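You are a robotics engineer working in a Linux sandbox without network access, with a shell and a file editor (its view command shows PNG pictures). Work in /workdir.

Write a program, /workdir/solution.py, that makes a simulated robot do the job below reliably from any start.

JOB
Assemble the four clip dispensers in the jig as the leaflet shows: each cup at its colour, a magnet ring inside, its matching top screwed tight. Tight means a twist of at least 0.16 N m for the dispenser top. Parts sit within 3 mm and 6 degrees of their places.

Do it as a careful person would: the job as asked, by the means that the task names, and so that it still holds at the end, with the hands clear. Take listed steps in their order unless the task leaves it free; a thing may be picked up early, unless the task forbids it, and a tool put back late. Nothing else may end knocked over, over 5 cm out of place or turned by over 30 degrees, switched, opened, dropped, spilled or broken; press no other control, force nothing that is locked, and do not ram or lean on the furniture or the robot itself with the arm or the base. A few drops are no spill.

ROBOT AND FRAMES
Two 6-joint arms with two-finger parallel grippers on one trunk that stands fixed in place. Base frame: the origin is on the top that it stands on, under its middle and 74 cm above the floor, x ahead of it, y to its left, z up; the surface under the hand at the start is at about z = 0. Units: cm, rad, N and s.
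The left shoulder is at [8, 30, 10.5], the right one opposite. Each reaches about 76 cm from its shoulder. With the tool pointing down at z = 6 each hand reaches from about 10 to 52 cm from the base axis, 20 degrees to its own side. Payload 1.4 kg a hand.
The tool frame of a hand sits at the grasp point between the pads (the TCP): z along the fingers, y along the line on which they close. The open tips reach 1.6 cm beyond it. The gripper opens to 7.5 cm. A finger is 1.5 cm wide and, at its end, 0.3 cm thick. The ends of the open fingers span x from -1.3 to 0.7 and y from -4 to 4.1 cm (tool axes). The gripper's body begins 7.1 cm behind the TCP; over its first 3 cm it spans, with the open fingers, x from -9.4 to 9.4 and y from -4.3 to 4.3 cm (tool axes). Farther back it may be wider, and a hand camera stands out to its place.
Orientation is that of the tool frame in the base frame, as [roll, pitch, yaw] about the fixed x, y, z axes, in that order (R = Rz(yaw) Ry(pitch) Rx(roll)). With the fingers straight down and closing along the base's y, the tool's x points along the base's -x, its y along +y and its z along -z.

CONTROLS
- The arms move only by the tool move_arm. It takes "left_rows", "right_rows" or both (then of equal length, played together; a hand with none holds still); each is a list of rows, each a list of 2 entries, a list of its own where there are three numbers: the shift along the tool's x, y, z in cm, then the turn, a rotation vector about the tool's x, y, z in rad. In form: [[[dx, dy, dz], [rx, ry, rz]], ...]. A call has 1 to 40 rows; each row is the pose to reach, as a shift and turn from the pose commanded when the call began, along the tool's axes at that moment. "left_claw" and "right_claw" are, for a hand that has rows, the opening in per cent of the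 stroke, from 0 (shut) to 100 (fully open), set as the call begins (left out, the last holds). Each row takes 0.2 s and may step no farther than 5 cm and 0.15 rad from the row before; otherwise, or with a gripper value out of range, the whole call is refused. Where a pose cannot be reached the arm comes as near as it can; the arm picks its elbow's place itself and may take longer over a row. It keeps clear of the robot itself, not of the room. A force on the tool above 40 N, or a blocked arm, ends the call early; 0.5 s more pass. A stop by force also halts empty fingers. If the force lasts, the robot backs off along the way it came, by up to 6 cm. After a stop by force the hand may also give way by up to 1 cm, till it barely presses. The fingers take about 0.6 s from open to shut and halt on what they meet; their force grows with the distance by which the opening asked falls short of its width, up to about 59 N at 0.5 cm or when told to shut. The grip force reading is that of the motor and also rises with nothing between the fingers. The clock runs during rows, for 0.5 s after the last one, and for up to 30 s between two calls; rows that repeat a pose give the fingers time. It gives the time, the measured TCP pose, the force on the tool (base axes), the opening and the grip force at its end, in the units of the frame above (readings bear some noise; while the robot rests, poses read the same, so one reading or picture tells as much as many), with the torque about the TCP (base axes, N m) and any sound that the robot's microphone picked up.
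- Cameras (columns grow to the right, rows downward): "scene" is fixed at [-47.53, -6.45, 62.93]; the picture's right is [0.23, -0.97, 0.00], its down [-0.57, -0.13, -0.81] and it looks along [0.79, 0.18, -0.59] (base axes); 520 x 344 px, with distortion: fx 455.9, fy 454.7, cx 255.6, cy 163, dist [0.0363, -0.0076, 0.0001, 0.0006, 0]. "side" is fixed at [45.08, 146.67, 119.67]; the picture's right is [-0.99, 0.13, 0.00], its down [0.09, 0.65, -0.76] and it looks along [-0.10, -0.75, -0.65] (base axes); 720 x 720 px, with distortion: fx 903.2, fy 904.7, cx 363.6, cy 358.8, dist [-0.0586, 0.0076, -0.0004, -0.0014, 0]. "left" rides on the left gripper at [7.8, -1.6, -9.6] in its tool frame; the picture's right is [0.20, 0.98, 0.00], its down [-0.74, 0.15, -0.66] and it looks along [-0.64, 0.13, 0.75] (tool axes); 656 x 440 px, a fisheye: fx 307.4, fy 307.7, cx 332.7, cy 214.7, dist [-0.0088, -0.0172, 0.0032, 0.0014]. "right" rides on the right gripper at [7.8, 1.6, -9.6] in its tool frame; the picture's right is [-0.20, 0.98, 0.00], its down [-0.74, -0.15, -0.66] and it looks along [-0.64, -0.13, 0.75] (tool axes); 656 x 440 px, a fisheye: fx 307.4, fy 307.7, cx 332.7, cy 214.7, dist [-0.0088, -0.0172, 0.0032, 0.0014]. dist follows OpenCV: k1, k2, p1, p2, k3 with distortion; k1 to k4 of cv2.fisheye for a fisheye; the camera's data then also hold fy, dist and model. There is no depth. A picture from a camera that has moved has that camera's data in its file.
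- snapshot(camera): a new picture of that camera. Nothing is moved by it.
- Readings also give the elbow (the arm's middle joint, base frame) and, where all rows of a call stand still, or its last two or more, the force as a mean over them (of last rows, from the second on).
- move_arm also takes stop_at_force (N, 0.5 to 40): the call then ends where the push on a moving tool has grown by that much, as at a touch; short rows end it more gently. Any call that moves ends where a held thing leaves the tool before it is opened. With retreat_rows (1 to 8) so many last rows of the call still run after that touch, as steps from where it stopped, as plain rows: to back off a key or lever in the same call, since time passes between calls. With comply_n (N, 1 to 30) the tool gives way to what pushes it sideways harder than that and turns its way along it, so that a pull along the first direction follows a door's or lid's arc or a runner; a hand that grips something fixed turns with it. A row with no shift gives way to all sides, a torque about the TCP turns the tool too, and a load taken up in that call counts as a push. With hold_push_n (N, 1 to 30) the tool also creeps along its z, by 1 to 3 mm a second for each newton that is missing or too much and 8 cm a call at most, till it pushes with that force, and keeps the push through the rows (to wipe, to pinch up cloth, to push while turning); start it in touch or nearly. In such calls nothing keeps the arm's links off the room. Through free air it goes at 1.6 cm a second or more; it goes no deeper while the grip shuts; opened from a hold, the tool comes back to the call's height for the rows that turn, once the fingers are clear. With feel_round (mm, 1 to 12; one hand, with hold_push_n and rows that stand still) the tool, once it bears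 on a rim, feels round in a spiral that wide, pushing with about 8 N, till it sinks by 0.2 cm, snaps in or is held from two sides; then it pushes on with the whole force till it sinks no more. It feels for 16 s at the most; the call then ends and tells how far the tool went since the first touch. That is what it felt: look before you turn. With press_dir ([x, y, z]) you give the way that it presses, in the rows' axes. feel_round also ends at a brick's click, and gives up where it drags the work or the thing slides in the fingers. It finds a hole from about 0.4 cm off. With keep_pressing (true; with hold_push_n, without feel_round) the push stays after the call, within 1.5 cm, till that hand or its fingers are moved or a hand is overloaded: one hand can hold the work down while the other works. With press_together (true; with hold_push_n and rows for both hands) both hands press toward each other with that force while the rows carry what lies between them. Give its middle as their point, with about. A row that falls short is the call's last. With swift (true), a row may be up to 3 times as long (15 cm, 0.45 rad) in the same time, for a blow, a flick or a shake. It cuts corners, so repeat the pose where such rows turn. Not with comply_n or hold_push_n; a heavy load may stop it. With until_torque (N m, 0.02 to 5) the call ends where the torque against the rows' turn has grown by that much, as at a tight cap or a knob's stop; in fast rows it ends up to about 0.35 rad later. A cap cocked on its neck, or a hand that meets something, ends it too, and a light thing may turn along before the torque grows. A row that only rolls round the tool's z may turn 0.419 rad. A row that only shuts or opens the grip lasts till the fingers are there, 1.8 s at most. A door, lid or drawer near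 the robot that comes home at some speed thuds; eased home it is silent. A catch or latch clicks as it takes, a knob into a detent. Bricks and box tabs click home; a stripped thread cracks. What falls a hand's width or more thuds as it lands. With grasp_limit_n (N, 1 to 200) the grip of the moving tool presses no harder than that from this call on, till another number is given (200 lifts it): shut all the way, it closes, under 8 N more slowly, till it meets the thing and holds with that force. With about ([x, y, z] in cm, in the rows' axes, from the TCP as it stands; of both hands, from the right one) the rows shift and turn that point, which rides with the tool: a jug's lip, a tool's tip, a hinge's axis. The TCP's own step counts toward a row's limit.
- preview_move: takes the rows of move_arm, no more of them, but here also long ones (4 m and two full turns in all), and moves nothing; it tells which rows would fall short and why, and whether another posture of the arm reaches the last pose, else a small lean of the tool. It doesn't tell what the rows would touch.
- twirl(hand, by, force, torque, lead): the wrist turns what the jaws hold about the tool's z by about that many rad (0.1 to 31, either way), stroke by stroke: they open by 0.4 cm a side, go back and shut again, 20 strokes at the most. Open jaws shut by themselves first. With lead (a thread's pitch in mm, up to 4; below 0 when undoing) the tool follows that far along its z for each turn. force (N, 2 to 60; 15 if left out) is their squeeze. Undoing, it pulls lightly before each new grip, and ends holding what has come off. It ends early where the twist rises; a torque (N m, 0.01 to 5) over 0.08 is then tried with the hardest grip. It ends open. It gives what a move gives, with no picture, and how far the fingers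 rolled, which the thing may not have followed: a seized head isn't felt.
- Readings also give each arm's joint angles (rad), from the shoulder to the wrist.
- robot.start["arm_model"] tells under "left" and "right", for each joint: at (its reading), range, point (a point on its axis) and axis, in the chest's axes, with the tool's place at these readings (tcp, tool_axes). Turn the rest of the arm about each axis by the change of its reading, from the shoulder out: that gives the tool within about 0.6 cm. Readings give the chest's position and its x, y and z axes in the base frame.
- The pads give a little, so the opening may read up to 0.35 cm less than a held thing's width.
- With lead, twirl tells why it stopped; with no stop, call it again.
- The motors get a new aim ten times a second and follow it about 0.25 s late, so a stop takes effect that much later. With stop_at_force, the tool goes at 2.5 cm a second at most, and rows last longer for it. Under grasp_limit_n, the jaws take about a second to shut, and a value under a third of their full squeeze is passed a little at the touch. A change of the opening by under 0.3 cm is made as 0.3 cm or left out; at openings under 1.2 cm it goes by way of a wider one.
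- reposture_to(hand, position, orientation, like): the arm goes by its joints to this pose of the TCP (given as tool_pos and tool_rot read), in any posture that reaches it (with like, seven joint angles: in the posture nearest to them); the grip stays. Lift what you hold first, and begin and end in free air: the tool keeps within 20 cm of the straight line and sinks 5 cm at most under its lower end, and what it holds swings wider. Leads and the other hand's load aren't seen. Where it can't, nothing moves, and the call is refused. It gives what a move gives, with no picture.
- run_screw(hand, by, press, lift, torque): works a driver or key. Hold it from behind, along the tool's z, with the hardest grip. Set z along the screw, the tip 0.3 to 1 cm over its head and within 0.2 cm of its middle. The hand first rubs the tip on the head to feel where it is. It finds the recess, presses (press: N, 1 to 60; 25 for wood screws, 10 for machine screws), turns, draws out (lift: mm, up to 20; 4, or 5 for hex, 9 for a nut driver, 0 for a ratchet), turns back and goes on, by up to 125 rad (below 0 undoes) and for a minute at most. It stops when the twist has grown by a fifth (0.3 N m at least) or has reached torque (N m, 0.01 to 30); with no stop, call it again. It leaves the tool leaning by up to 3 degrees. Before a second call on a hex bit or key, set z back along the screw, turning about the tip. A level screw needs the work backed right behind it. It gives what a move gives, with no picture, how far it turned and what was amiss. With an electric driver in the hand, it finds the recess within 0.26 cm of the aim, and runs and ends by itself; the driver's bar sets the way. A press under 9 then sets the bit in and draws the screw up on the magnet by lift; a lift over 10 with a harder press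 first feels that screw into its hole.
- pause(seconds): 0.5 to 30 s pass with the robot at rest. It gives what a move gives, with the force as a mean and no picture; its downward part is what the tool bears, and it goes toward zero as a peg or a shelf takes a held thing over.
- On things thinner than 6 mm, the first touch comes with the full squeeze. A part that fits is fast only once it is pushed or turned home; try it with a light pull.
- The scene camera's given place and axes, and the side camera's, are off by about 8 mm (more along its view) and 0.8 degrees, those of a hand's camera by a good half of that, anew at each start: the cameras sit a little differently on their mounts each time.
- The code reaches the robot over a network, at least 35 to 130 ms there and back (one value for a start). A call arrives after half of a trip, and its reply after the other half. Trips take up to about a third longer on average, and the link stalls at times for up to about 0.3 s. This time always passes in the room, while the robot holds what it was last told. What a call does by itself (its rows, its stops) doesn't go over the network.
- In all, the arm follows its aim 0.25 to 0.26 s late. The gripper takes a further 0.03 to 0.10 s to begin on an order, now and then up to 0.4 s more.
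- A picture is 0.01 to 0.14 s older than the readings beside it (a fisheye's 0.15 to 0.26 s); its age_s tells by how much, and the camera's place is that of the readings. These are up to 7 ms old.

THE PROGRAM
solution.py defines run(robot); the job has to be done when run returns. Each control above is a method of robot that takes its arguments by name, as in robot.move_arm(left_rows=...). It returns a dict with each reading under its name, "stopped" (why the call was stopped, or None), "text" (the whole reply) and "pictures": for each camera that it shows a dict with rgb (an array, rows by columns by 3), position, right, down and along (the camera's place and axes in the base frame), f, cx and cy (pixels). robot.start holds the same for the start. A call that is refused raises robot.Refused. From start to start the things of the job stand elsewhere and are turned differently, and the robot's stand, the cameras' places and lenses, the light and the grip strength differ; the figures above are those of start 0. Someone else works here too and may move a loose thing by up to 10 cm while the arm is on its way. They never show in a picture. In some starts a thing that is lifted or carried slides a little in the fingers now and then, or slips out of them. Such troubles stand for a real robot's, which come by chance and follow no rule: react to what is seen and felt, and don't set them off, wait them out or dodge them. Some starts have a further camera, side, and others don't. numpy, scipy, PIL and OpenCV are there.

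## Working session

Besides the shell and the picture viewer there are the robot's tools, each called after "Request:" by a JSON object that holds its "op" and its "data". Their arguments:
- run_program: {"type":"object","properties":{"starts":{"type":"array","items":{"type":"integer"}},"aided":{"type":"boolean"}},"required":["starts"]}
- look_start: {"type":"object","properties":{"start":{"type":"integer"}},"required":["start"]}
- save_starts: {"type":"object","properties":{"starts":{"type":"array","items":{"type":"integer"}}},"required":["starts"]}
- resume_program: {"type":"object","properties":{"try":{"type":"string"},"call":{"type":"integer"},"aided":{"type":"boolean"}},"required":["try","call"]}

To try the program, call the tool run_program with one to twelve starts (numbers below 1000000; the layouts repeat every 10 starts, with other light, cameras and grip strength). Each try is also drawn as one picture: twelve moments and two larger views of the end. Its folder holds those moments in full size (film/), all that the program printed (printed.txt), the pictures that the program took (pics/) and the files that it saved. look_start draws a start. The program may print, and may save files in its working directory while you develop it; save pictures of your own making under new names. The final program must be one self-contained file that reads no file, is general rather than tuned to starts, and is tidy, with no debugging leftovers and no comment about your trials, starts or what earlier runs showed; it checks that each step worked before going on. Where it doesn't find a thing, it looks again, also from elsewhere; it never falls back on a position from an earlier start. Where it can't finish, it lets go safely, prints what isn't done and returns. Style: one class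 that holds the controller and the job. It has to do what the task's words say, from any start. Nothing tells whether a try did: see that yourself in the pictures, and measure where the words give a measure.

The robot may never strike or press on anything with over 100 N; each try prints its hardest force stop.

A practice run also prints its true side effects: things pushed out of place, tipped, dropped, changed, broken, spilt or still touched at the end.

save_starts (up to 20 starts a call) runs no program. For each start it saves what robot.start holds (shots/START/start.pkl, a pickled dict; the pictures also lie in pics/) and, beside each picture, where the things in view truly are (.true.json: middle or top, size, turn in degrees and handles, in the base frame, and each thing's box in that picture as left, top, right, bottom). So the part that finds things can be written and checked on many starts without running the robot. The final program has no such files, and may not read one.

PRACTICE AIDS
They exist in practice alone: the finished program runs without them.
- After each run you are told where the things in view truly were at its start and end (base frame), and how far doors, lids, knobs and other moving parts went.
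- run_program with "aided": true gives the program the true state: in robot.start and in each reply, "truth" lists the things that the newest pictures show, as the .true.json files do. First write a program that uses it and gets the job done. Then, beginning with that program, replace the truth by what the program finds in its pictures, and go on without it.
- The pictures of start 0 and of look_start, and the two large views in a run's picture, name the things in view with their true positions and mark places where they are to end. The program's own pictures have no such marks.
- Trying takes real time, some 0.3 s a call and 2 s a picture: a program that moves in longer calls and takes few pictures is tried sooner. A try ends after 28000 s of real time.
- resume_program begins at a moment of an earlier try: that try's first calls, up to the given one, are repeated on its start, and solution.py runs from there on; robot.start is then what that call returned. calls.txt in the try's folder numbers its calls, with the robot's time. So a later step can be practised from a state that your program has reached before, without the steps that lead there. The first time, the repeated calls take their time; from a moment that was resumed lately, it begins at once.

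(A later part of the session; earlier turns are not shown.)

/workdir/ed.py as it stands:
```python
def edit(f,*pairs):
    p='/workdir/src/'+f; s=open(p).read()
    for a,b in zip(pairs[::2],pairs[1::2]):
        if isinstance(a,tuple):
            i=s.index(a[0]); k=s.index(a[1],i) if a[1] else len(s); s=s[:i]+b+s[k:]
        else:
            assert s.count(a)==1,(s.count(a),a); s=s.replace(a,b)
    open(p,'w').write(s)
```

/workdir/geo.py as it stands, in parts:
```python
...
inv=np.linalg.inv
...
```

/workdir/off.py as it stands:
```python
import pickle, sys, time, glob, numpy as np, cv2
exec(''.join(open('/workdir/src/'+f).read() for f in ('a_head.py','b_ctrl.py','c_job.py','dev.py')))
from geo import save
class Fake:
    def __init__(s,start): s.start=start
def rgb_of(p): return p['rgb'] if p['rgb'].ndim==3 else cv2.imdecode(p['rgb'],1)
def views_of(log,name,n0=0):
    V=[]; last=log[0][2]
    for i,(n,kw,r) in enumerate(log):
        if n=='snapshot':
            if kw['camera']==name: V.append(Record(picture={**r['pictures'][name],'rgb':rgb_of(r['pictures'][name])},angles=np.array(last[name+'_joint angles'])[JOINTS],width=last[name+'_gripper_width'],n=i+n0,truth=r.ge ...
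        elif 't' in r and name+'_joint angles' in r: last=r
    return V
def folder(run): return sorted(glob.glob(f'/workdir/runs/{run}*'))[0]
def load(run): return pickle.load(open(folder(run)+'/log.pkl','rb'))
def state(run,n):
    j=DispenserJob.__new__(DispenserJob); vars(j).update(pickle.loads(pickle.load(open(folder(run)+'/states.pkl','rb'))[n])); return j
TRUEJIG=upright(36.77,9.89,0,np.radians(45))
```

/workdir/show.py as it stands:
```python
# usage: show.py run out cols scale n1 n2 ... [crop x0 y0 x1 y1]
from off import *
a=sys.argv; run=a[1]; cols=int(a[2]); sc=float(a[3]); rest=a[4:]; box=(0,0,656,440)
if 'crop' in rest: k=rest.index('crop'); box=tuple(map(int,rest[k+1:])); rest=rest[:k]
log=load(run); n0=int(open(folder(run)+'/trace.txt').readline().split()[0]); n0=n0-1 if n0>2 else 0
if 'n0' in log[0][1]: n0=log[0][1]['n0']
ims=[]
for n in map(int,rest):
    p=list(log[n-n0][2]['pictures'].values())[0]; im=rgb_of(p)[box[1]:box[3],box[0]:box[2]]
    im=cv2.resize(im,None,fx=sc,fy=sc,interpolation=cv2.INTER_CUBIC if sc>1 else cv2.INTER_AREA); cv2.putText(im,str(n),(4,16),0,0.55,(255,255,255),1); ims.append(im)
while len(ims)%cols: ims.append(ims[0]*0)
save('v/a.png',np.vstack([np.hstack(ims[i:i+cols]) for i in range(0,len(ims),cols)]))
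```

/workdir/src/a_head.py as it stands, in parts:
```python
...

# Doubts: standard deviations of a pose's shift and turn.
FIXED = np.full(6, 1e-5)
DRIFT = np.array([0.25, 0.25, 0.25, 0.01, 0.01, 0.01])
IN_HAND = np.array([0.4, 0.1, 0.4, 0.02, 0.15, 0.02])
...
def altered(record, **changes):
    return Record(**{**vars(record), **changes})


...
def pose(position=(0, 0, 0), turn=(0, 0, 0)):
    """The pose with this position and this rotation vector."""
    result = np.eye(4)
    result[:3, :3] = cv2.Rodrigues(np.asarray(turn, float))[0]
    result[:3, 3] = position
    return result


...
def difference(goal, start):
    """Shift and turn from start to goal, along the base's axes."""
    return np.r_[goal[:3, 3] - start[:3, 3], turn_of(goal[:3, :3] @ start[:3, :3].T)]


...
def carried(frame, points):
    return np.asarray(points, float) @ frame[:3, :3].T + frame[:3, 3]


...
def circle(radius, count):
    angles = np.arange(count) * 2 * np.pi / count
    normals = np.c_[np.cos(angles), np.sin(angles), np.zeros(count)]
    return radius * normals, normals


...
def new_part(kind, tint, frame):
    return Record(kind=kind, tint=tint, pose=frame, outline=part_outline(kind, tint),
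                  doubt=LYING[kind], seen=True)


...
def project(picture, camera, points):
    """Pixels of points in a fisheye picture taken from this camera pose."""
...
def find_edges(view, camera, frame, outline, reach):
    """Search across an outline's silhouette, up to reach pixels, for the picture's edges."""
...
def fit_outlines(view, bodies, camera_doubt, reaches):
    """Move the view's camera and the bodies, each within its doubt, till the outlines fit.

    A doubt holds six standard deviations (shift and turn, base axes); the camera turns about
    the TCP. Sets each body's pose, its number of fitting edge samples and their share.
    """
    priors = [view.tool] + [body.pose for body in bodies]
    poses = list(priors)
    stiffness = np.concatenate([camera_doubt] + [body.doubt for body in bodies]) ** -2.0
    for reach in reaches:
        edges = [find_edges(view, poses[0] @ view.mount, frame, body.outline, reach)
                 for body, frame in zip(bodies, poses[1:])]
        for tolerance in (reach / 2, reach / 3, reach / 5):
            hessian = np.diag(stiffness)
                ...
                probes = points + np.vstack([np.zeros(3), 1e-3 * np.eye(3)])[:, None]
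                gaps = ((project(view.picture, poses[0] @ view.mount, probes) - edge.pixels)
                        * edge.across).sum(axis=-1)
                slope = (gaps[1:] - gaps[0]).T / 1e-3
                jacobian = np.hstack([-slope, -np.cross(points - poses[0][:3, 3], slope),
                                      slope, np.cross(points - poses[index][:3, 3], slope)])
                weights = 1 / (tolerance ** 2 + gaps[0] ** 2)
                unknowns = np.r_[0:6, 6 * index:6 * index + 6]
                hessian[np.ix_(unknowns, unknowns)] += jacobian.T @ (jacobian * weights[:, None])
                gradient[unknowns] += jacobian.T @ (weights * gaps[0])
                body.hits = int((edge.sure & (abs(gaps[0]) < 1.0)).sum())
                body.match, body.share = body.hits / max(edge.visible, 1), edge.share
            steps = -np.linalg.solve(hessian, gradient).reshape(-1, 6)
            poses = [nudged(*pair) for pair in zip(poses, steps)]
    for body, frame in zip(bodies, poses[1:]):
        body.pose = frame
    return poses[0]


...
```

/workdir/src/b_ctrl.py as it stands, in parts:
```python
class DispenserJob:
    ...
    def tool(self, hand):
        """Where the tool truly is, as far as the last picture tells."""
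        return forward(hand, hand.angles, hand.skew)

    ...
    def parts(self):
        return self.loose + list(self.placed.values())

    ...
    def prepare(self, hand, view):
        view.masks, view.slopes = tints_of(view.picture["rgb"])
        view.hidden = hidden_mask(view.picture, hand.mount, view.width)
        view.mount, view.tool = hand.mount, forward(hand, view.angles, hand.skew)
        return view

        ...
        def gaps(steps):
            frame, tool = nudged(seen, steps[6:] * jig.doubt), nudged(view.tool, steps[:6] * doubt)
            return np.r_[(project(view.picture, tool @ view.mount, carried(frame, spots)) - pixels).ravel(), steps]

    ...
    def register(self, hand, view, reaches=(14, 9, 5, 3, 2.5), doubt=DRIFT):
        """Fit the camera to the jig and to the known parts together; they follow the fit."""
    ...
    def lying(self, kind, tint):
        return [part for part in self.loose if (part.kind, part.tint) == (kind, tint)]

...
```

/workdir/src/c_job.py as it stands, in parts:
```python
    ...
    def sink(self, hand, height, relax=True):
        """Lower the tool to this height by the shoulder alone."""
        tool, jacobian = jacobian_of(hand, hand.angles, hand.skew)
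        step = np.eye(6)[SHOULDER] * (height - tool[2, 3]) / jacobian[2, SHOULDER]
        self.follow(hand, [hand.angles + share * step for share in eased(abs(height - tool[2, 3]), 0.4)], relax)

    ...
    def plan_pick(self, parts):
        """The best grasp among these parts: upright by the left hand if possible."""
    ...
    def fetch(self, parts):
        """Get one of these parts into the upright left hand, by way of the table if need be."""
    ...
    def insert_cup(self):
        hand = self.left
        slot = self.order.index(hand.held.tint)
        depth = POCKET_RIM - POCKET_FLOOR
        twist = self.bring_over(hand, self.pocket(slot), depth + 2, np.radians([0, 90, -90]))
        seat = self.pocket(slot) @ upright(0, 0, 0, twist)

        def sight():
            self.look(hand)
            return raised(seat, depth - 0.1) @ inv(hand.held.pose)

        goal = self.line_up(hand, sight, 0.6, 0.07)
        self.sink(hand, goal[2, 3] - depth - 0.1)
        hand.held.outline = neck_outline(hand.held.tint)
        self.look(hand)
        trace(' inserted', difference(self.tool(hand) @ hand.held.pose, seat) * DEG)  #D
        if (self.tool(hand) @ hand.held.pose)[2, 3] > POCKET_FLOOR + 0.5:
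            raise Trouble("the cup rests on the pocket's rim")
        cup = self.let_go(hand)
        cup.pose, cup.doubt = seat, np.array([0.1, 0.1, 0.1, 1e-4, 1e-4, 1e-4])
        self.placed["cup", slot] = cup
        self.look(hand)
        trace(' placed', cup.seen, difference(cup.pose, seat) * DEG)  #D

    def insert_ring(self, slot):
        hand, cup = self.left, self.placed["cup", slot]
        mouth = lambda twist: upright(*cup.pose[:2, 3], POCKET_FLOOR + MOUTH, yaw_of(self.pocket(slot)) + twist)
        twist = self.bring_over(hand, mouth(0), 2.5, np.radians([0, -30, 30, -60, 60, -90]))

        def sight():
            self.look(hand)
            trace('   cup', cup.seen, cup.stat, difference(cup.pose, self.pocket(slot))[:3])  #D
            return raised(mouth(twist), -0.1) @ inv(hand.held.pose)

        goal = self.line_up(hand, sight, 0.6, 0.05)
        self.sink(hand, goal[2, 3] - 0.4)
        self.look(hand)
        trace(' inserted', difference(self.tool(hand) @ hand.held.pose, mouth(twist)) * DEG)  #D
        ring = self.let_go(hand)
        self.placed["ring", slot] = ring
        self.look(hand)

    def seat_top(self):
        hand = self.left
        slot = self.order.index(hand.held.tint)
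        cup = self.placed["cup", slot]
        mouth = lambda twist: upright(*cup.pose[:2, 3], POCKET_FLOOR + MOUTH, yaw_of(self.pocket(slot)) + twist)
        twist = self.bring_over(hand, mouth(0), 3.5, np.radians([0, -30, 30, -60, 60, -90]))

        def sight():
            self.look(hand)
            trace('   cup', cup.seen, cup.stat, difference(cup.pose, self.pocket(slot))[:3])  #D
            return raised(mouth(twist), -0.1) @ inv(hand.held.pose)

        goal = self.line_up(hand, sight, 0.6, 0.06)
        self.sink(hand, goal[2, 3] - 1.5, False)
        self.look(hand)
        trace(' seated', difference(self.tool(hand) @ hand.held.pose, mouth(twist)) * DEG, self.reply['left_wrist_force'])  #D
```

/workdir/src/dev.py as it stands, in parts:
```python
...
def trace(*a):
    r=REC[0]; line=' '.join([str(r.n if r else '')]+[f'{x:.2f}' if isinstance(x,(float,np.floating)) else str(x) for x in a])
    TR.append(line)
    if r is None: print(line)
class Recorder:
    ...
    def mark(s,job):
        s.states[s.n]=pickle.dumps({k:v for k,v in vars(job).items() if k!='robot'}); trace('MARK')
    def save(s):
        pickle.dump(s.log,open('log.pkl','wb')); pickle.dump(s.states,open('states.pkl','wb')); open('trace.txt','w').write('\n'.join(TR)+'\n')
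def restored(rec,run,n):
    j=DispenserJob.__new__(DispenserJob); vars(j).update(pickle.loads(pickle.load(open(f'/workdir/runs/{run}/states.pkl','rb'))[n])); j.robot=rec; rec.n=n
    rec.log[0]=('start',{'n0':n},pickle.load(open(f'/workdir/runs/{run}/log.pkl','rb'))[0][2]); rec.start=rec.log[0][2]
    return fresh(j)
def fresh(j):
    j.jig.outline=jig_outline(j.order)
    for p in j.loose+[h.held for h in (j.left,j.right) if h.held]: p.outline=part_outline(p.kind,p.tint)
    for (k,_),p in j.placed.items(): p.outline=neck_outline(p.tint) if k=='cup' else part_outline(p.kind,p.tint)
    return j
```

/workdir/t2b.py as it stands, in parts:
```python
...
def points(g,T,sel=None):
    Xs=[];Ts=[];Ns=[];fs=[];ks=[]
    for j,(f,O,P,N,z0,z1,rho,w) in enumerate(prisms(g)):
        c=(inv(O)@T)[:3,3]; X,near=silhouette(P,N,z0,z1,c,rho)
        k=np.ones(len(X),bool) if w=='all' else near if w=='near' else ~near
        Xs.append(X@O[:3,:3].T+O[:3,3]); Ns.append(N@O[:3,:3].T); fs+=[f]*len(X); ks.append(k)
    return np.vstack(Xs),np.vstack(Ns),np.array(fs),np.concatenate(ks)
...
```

View /workdir/v/a.png

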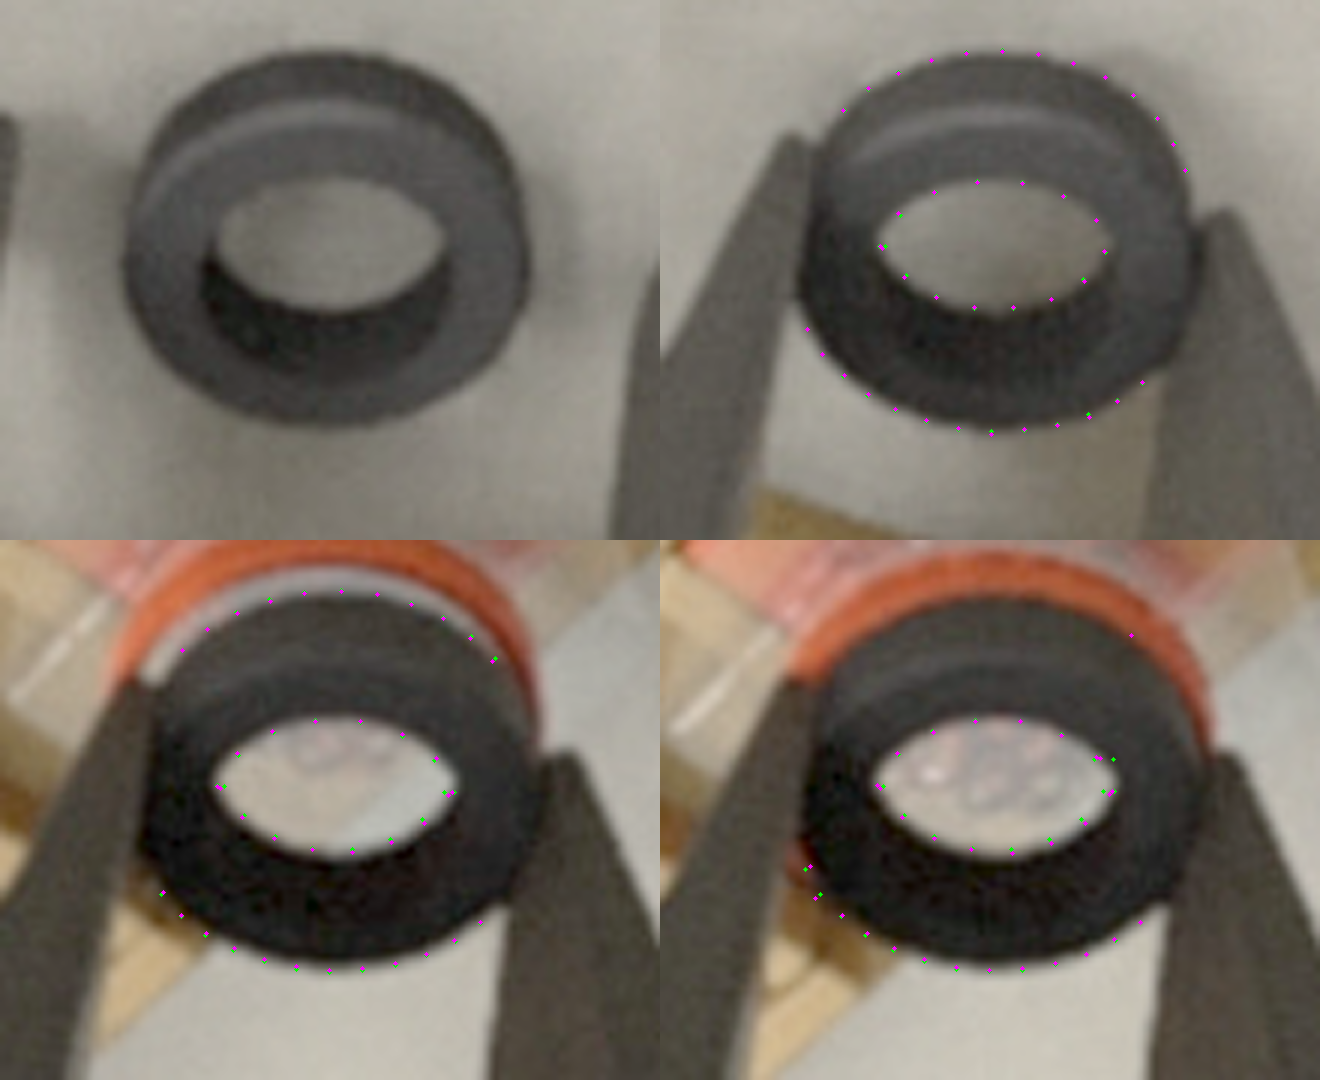

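```bash
cd /workdir; python3 - <<'E'
from ed import edit
edit('a_head.py',"""                hessian[np.ix_(unknowns, unknowns)] += jacobian.T @ (jacobian * weights[:, None])
                gradient[unknowns] += jacobian.T @ (weights * gaps[0])
""","""                bloat = weights @ jacobian / (weights.sum() + EDGE_BIAS ** -2)
                weighted = weights[:, None] * (jacobian - bloat)
                hessian[np.ix_(unknowns, unknowns)] += weighted.T @ jacobian
                gradient[unknowns] += weighted.T @ gaps[0]
""","""    the TCP. Sets each body's pose, its number of fitting edge samples and their share.
""","""    the TCP. Blur may bloat or shrink each outline as a whole, which is left out of the fit.
    Sets each body's pose, its number of fitting edge samples and their share.
""","""# Doubts: standard deviations of a pose's shift and turn.
""","""# Doubts: standard deviations of a pose's shift and turn, and of an edge's place in pixels.
EDGE_BIAS = 0.5
""")
E
cat > t21.py <<'E'
from off import *
import off
log=load('009'); V={v.n:v for v in views_of(log,'left',32)}
for eb in (1e-4,0.5,2):
  off.EDGE_BIAS=eb
  j=state('009',42); h=j.left; fresh(j)
  print('bias',eb)
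  for n in (42,45,47,49,51):
    v=j.prepare(h,V[n])
    p=altered(h.held,doubt=np.array([2,.5,2,.02,.15,.02])); vv=altered(v,tool=np.eye(4)); fit_outlines(vv,[p],FIXED,(16,10,6,4,2.5,2.5,2.5))
    print(n,p.pose[:3,3],difference(p.pose,h.held.pose)[3:]*57.3,p.hits)
E
python3 t21.py
```

```text
bias 0.0001
42 [-0.21  0.06  2.12] [-0.   -0.07  0.  ] 41
45 [-0.31  0.08  2.24] [-0.46 -1.34 -0.02] 40
47 [-0.38  0.09  2.33] [-0.2  -1.41 -0.01] 39
49 [-0.32  0.07  2.25] [-0.33 -1.29 -0.01] 38
51 [-0.38  0.09  2.32] [-0.33 -1.65 -0.01] 28
bias 0.5
42 [-0.18  0.06  2.08] [0.06 0.21 0.  ] 41
45 [-0.18  0.06  2.07] [-0.45  0.16 -0.  ] 39
47 [-0.23  0.05  2.13] [-0.11  0.2  -0.  ] 40
49 [-0.2   0.05  2.1 ] [-0.22 -0.01 -0.  ] 39
51 [-0.26  0.06  2.17] [-0.25 -0.25 -0.  ] 29
bias 2
42 [-0.18  0.06  2.08] [ 0.07  0.25 -0.  ] 41
45 [-0.18  0.06  2.08] [-0.24  0.07 -0.  ] 40
47 [-0.22  0.05  2.11] [ 0.03  0.28 -0.  ] 39
49 [-0.19  0.05  2.08] [-0.21  0.13 -0.  ] 39
51 [-0.24  0.06  2.14] [-0.22 -0.03 -0.  ] 29
```

```bash
cd /workdir; python3 - <<'E'
from ed import edit
edit('a_head.py',"EDGE_BIAS = 0.5","EDGE_BIAS = 1.0")
edit('c_job.py',"self.sink(hand, goal[2, 3] - 0.4)","self.sink(hand, goal[2, 3] - 0.55)","np.array([0.1, 0.1, 0.1, 1e-4, 1e-4, 1e-4])","np.array([0.1, 0.1, 0.01, 1e-4, 1e-4, 1e-4])")
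E
cat >> src/dev.py <<'E'
def tr(rec,*names):
    if rec.truth: trace('   TRUTH',[(t['name'].split()[-1],t['centre'],t.get('yaw'),t.get('tilt')) for t in rec.truth if 'centre' in t and any(n in t['name'] for n in names) and t['centre'][2]>3.2])
E
cat > src/exp5.py <<'E'
def run(robot):
    rec=Recorder(robot); j=restored(rec,'009_start1',42)
    c=j.placed['cup',0]; c.doubt=np.array([0.1,0.1,0.01,1e-4,1e-4,1e-4]); c.pose[2,3]=0.88
    t0=time.time()
    try:
        j.insert_ring(0); rec.mark(j); tr(rec,'cup','ring')
        j.fetch(j.lying('top','red')); rec.mark(j)
        j.seat_top(); rec.mark(j); tr(rec,'cup','ring','top')
    except Exception:
        trace(traceback.format_exc()); print(traceback.format_exc()[-300:])
    finally:
        trace('real',time.time()-t0,'cpu',time.process_time()); rec.save()
E
./mk exp5; python3 - <<'E'
from off import *
j=state('009',42); fresh(j)
print([(p.kind,p.tint,p.pose[:2,3]) for p in j.loose])
g=j.plan_pick(j.lying('top','red')); print(g.hand.name,g.yaw,g.tilt,g.room)
E
```

```text
[('ring', 'black', array([20.17,  3.4 ])), ('top', 'red', array([ 26.21, -16.91])), ('top', 'blue', array([13.19,  0.73])), ('top', 'yellow', array([ 8.96, -9.53])), ('cup', 'green', array([64.79, 38.26])), ('cup', 'blue', array([55.14, 16.54])), ('cup', 'yellow', array([52.2 , 29.23])), ('ring', 'black', array([32.03, 21.94])), ('ring', 'black', array([26.27, 30.47])), ('top', 'green', array([19.55, -5.6 ]))]
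right 0.5743155673525834 0.0 1.4998314500725172
```

```bash
cd /workdir; python3 - <<'E'
from ed import edit
edit('c_job.py',"""    def seat_top(self):
        hand = self.left
        slot = self.order.index(hand.held.tint)
""","""    def seat_top(self, slot):
        hand = self.left
""")
edit('exp5.py',"j.lying('top','red')","j.lying('top','green')","j.seat_top()","j.seat_top(0)")
E
./mk exp5
```

```text
(no output)
```

Request:
{"op": "resume_program", "data": {"try": "009_start1", "call": 42, "aided": true}}

```text
start 1: the program ran to its end; ended at 108 s after 21 calls; force stops 0; side effects: disp top green is still touched; picture: runs/010_start1/film.png
truly, at the start (base frame, cm): dispenser cup middle [45.2, 40.4, 2.9], turned -113.0 degrees; magnet ring middle [25.8, 29.9, 0.5], turned -57.0 degrees; dispenser cup middle [54.6, 15.8, 2.9], turned -147.0 degrees; magnet ring middle [31.5, 21.4, 0.5], turned -76.0 degrees; dispenser cup middle [64.3, 37.3, 2.9], turned -154.0 degrees; magnet ring middle [28.5, 16.1, 0.5], turned -60.0 degrees; dispenser cup middle [51.7, 28.4, 2.9], turned -124.0 degrees; magnet ring middle [19.4, 3.0, 0.5], turned -23.0 degrees; dispenser top middle [25.3, -17.3, 1.0], turned -12.0 degrees; dispenser top middle [12.4, 0.4, 1.0], turned -32.0 degrees; dispenser top middle [18.8, -5.9, 1.0], turned -69.0 degrees; dispenser top middle [8.1, -9.8, 1.0], turned -39.0 degrees; postal box lid flap middle [55.8, 58.6, 0.2], turned to 0.0 degrees (shut 90.0, open 0.0); leaflet middle [58.0, -4.2, 13.3], turned -139.0 degrees; postal box left lid wing middle [69.4, 56.9, 0.2], turned to 0.0 degrees (shut 90.0, open 0.0); postal box lid middle [61.9, 64.7, 0.2], turned to 0.0 degrees (shut 90.0, open 0.0)
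truly, at the end (base frame, cm): dispenser cup middle [46.3, 19.5, 3.8], turned -135.0 degrees; magnet ring middle [25.8, 29.9, 0.5], turned -57.0 degrees; dispenser cup middle [54.6, 15.8, 2.9], turned -147.0 degrees; magnet ring middle [31.5, 21.4, 0.5], turned -76.0 degrees; dispenser cup middle [64.3, 37.3, 2.9], turned -154.0 degrees; magnet ring middle [46.3, 19.6, 6.8], turned -134.0 degrees; dispenser cup middle [51.7, 28.4, 2.9], turned -124.0 degrees; magnet ring middle [19.4, 3.0, 0.5], turned -23.0 degrees; dispenser top middle [25.3, -17.3, 1.0], turned -12.0 degrees; dispenser top middle [12.4, 0.4, 1.0], turned -32.0 degrees; dispenser top middle [18.7, -6.0, 2.4], turned -69.0 degrees; dispenser top middle [8.1, -9.8, 1.0], turned -39.0 degrees; leaflet middle [58.0, -4.2, 13.3], turned -139.0 degrees
truly, parts that move: postal box lid flap turns from 90 (shut) to 0 (open) degrees: 0 at the start, 0 to 0 on the way, 0 at the end; postal box left lid wing turns from 90 (shut) to 0 (open) degrees: 0 at the start, 0 to 0 on the way, 0 at the end; postal box lid turns from 90 (shut) to 0 (open) degrees: 0 at the start, 0 to 0 on the way, 0 at the end
ook(hand)
    ~~~~~~~~~^^^^^^
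  File "solution.py", line 897, in look
    self.watch_load(hand, view)
    ~~~~~~~~~~~~~~~^^^^^^^^^^^^
  File "solution.py", line 890, in watch_load
    raise Trouble(f"the {part.kind} is not seen in the fingers")
<run_path>.Trouble: the top is not seen in the fingers
```

```bash
cd /workdir; cut -c1-220 runs/010_start1/trace.txt | head -40; python3 show.py 010 3 2 47 49 51 54 61 63 crop 210 70 450 290
```

```text
42 OVER -60.00 1.05
42 travel left [46.87 20.34 11.21] 40 short -0.19 zmax 11.40
45   load 40 0.91 [ 0.02 -0.01 -0.03 -0.17  0.23 -0.  ]
45   look 200 cb72/0.95 cy31/0.72 cr33/0.94 [ 0.28  0.06  0.03  0.29 -0.05  0.09]
45    cup True 33/0.94 [0.03 0.   0.03]
45  line_up 0 miss [-0.36 -0.01 -0.01 -1.84 -3.17 -0.04] h 2.75 rest tilt 4.36 [ 0.    3.89  0.    0.78 -0.49  0.04]
47   load 39 0.89 [ 0.03 -0.01 -0.04  0.05  0.57 -0.  ]
47   look 204 cb72/0.95 cy35/0.80 cr23/0.88 [-0.08  0.05  0.07  0.13  0.03 -0.13]
47    cup True 23/0.88 [0.05 0.02 0.03]
47  line_up 1 miss [ 0.16 -0.05 -0.01 -0.89 -0.22 -0.04] h 0.61 rest tilt 0.78 [ 0.    0.88  0.   -0.4   0.01 -0.04]
49   load 40 0.91 [-0.03 -0.    0.05  0.17 -0.28 -0.  ]
49   look 208 cb70/0.92 cy35/0.80 cr22/0.88 [ 0.    0.01 -0.05  0.01  0.07 -0.  ]
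49    cup True 22/0.88 [0.04 0.03 0.03]
49  line_up 2 miss [-0.01  0.03  0.   -0.48 -0.01 -0.04] h 0.51 rest tilt 0.59 [ 0.    0.74  0.    0.05  0.08 -0.03]
51   load 29 0.66 [-0.12  0.02  0.12 -0.46 -0.88 -0.  ]
51   look 202 cb70/0.92 cy35/0.80 [ 0.08  0.06  0.03  0.07 -0.13  0.11]
51  inserted [-0.02 -0.12 -0.47 -0.21  0.19  0.04]
54   look 215 cb74/0.97 cy33/0.82 cr33/0.55 [ 0.04  0.04 -0.04 -0.02  0.14  0.16]
54 MARK
54    TRUTH [('cup', [46.3, 19.5, 3.8], -135.0, 0), ('ring', [46.3, 19.6, 6.8], -134.0, 0)]
54 PICK left top green [19.55 -5.6 ] yaw -84.16 tilt 0.00 room 1.31
54 travel left [19.54 -5.45  7.03] 20 short -1.70 zmax 13.17
56   look 104 rb28/0.82 tr45/0.96 tb43/0.91 [-0.5   0.14 -0.42 -0.12  0.32 -0.14]
58   look 87 rb25/0.83 tr27/0.90 tb38/0.84 [-0.08 -0.    0.01  0.01 -0.07 -0.19]
58  line_up 0 miss [ 0.15 -0.02 -0.01 -0.17 -0.21  0.35] h 0.88 rest tilt 0.39 [ 0.    1.4   0.   -0.17  0.54  0.34]
60   look 86 rb28/0.82 tb42/0.88 tg42/0.68 [ 0.02 -0.05  0.01 -0.17 -0.06 -0.  ]
60  at grasp [ 0.14 -0.   -0.14  0.06 -0.13  0.35]
61  closed 4.47 40.50
63   load 15 0.30 [ 0.23  0.   -0.23 -0.29  0.86  0.  ]
63 Traceback (most recent call last):
  File "solution.py", line 1268, in run
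    j.fetch(j.lying('top','green')); rec.mark(j)
    ~~~~~~~^^^^^^^^^^^^^^^^^^^^^^^^
  File "solution.py", line 1152, in fetch
    self.pick(grasp)
    ~~~~~~~~~^^^^^^^
  File "solution.py", line 1102, in pick
    self.look(hand)
    ~~~~~~~~~^^^^^^
  File "solution.py", line 897, in lookTraceback (most recent call last):
  File "/workdir/show.py", line 9, in <module>
    p=list(log[n-n0][2]['pictures'].values())[0]; im=rgb_of(p)[box[1]:box[3],box[0]:box[2]]
      ~~~~~~~~~~~~~~~~~~~~~~~~~~~~~~~~~~~~~~~^^^
IndexError: list index out of range
```

```bash
cd /workdir; python3 show.py 010 3 2.4 49 51 54 58 60 63 crop 230 90 430 290
```

```text
(no output)
```

View /workdir/v/a.png

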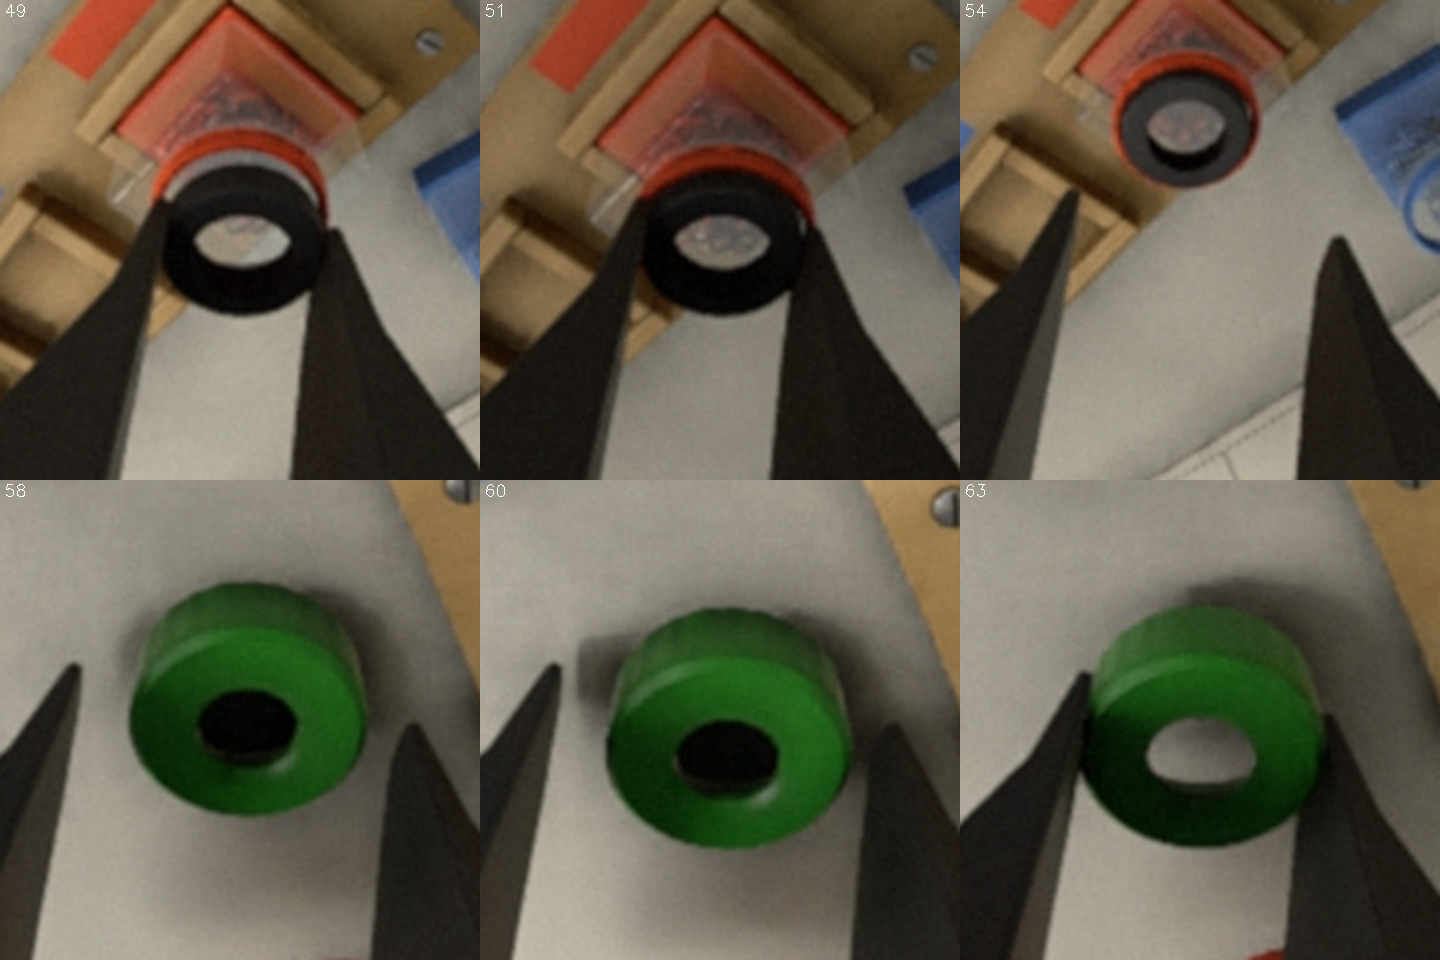

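```bash
cd /workdir
cat >> off.py <<'E'
def draw_fit(v,camera,body,box,sc=5,gam=0.7):
    x0,y0,x1,y1=box; im=v.picture['rgb'][y0:y1,x0:x1].astype(float); im=np.clip((im/255.)**gam*255,0,255)
    im[v.hidden[y0:y1,x0:x1]>0]*=0.7; im=cv2.resize(im.astype(np.uint8),None,fx=sc,fy=sc,interpolation=cv2.INTER_CUBIC)
    o=body.outline; toward=(inv(body.pose)@camera)[:3,3]-o.points; sil=((toward*o.normals).sum(1)>0)!=(toward[:,2]*o.face>0)
    e=find_edges(v,camera,body.pose,o,2.5)
    for a in project(v.picture,camera,carried(body.pose,o.points[sil])): cv2.circle(im,tuple(((a-(x0,y0)+.5)*sc).astype(int)),2,(0,255,255),-1)
    for b in e.pixels: cv2.circle(im,tuple(((b-(x0,y0)+.5)*sc).astype(int)),2,(255,0,255),-1)
    return im
E
cat > t22.py <<'E'
from off import *
log=load('010'); V={v.n:v for v in views_of(log,'left',42)}
j=state('010',54); h=j.left; fresh(j)
ims=[]
for n in (60,63):
    v=j.prepare(h,V[n]); vv=altered(v,tool=np.eye(4))
    p=new_part('top','green',pose((-0.29,0,2.19),(0,np.pi,0))); p.doubt=IN_HAND; fit_outlines(vv,[p],FIXED,(16,10,6,4,2.5,2.5)); print(p.pose[:3,3],p.hits,p.match)
    ims.append(draw_fit(vv,v.mount,p,(265,130,395,255)))
    m=v.masks['green'][130:255,265:395]*255; s=np.clip(v.slopes['green'][130:255,265:395]*3+60,0,255)
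    ims.append(cv2.resize(np.dstack([m*0.4,s,s]).astype(np.uint8),None,fx=5,fy=5,interpolation=0))
save('v/a.png',np.vstack([np.hstack(ims[:2]),np.hstack(ims[2:])]))
print(v.picture['rgb'][232:246,325], v.picture['rgb'][140:150,330])
E
python3 t22.py
```

```text
[-0.19  0.15  2.22] 45 0.7258064516129032
[0.05 0.   1.98] 16 0.3137254901960784
[[  3  22   1]
 [  4  23   2]
 [  5  26   4]
 [  5  26   4]
 [  7  29   5]
 [  9  31   7]
 [  9  31   7]
 [  6  28   4]
 [  6  23   2]
 [ 12  24   6]
 [ 44  51  36]
 [ 93  93  81]
 [128 124 113]
 [143 137 126]] [[57 56 46]
 [48 54 37]
 [45 60 33]
 [44 68 34]
 [43 72 33]
 [43 72 33]
 [44 74 33]
 [43 73 32]
 [40 72 31]
 [39 71 30]]
```

View /workdir/v/a.png

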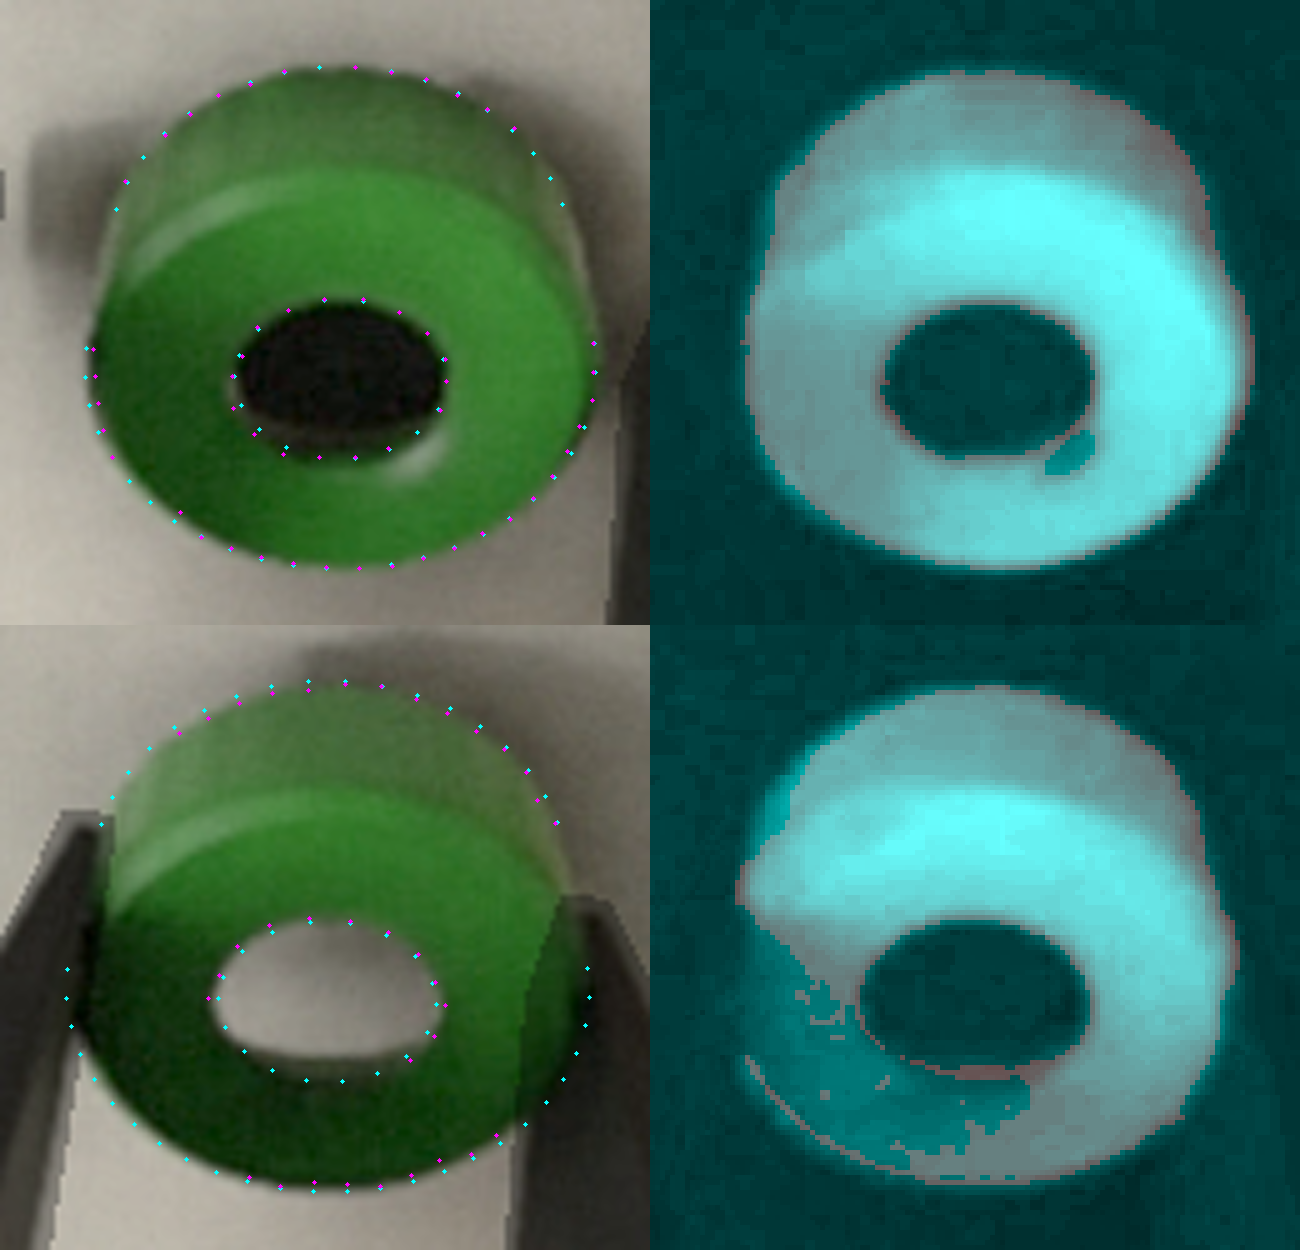

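```bash
cd /workdir; cat > t23.py <<'E'
from off import *
import off, collections
def make(k,lit):
  def tints_of(rgb):
    image = rgb.astype(np.float32)
    brightest = image.max(axis=2)
    plain = (brightest > 0.6 * np.percentile(brightest, 85)) & (image.min(axis=2) > 0.67 * brightest)
    image *= 150 / np.median(image[plain], axis=0)
    red, green, blue = image.transpose(2, 0, 1)
    smooth = cv2.GaussianBlur(image, (0, 0), 0.7) / 255
    hue, saturation, value = cv2.cvtColor(smooth, cv2.COLOR_RGB2HSV).transpose(2, 0, 1)
    v = saturation*value>lit
    masks = {"red": ((hue < 22) | (hue > 345)) & (saturation > 0.5) & v,
             "yellow": (hue > 44) & (hue < 70) & (saturation > 0.45) & v,
             "green": (hue > 85) & (hue < 165) & (saturation > 0.35) & v,
             "blue": (hue > 195) & (hue < 245) & (saturation > 0.33) & v,
             "wood": (hue > 22) & (hue < 46) & (saturation > 0.22) & (value>0.1),
             "black": (value < 0.29) & (saturation * value < 0.06)}
    slopes = {"red": red - k*green, "yellow": green - k*blue, "green": green - k*red,
              "blue": blue - k*red, "wood": red - blue, "black": -image.mean(axis=2)}
    return {tint: mask.astype(np.uint8) for tint, mask in masks.items()}, slopes
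  return tints_of
old=off.tints_of
data=[]
for run,n0,mark in (('007',0,9),('009',32,42),('010',42,54)):
    V=views_of(load(run),'left',n0)
    data.append((run,mark,[v for v in V if v.width>4.8]))
for name,f in (('old',old),('1.0',make(1.0,.045)),('1.25',make(1.25,.045)),('1.5',make(1.5,.045)),('2',make(2,.045))):
    off.tints_of=f; S=collections.defaultdict(list); M=collections.defaultdict(list); J=[]
    for run,mark,V in data:
        j=fresh(state(run,mark)); h=j.left; h.held=None
        for v in V:
            v=j.prepare(h,v); j.register(h,v,(20,14,9,5,3,2.5),DRIFT*2); j.register(h,v,(3,2.5,2.5)); J.append(v.jig_hits)
            cam=v.tool@v.mount
            for p in j.parts():
                if not p.seen or p.pose[2,3]>0.5: continue
                e=find_edges(v,cam,p.pose,p.outline,2.5); g=((e.pixels-project(v.picture,cam,carried(p.pose,e.points)))*e.across).sum(1)
                M[p.kind].append((e.sure&(abs(g)<1)).sum()/max(1,e.visible))
                for q,gg in zip(e.points,g): S[p.kind,round(q[2],2),round(min(norm(q[:2]),2.25),1)].append(gg)
    print(name,'jig',np.mean(J).round(1),{k:(round(float(np.mean(m)),2),len(m)) for k,m in M.items()})
    print('   ',' '.join(f'{k[0][0]}{k[1]}/{k[2]}:{np.median(g):.2f}±{1.48*np.median(abs(g-np.median(g))):.2f}' for k,g in sorted(S.items())))
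E
python3 t23.py
```

```text
old jig 142.2 {'ring': (0.85, 19), 'cup': (0.8, 23), 'top': (0.89, 15)}
    c0.06/2.2:-0.28±0.34 c1.25/2.2:0.18±0.96 c5.25/1.9:-0.18±0.68 c5.38/1.6:-0.63±0.79 c5.7/1.6:-0.27±0.40 c5.75/1.9:-0.32±0.40 r0.0/1.0:-0.08±0.22 r0.06/1.6:-0.13±0.20 r0.85/1.6:-0.18±0.18 r0.9/1.0:0.02±0.29 t0.0/2.2:0.01±0.42 t1.66/1.0:0.00±0.51 t1.77/1.0:0.00±0.40 t1.8/2.2:-0.06±0.36
1.0 jig 142.2 {'ring': (0.85, 19), 'cup': (0.8, 23), 'top': (0.89, 15)}
    c0.06/2.2:-0.28±0.34 c1.25/2.2:0.18±0.96 c5.25/1.9:-0.18±0.68 c5.38/1.6:-0.63±0.79 c5.7/1.6:-0.27±0.40 c5.75/1.9:-0.32±0.40 r0.0/1.0:-0.08±0.22 r0.06/1.6:-0.13±0.20 r0.85/1.6:-0.18±0.18 r0.9/1.0:0.02±0.29 t0.0/2.2:0.01±0.42 t1.66/1.0:0.00±0.51 t1.77/1.0:0.00±0.40 t1.8/2.2:-0.06±0.36
1.25 jig 142.3 {'ring': (0.83, 20), 'cup': (0.83, 23), 'top': (0.87, 15)}
    c0.06/2.2:-0.18±0.25 c1.25/2.2:0.19±0.88 c5.25/1.9:-0.16±0.63 c5.38/1.6:-0.51±0.81 c5.7/1.6:-0.17±0.38 c5.75/1.9:-0.27±0.33 r0.0/1.0:-0.08±0.21 r0.06/1.6:-0.13±0.20 r0.85/1.6:-0.17±0.18 r0.9/1.0:0.02±0.28 t0.0/2.2:0.10±0.38 t1.66/1.0:0.13±0.82 t1.77/1.0:0.28±0.61 t1.8/2.2:0.00±0.27
1.5 jig 142.2 {'ring': (0.83, 20), 'cup': (0.83, 23), 'top': (0.78, 14)}
    c0.06/2.2:-0.18±0.23 c1.25/2.2:0.10±0.99 c5.25/1.9:-0.17±0.66 c5.38/1.6:-0.52±0.86 c5.7/1.6:-0.16±0.40 c5.75/1.9:-0.25±0.31 r0.0/1.0:-0.08±0.21 r0.06/1.6:-0.13±0.22 r0.85/1.6:-0.16±0.19 r0.9/1.0:0.02±0.27 t0.0/2.2:0.06±0.44 t1.66/1.0:0.36±1.06 t1.77/1.0:0.53±0.87 t1.8/2.2:0.07±0.27
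2 jig 141.9 {'ring': (0.83, 20), 'cup': (0.82, 23), 'top': (0.69, 13)}
    c0.06/2.2:-0.17±0.22 c1.25/2.2:-0.13±1.15 c5.25/1.9:-0.19±0.71 c5.38/1.6:-0.53±0.84 c5.7/1.6:-0.16±0.43 c5.75/1.9:-0.24±0.32 r0.0/1.0:-0.08±0.21 r0.06/1.6:-0.11±0.22 r0.85/1.6:-0.15±0.19 r0.9/1.0:0.02±0.27 t0.0/2.2:0.16±0.50 t1.66/1.0:0.46±1.85 t1.77/1.0:1.02±1.17 t1.8/2.2:0.18±0.28
```

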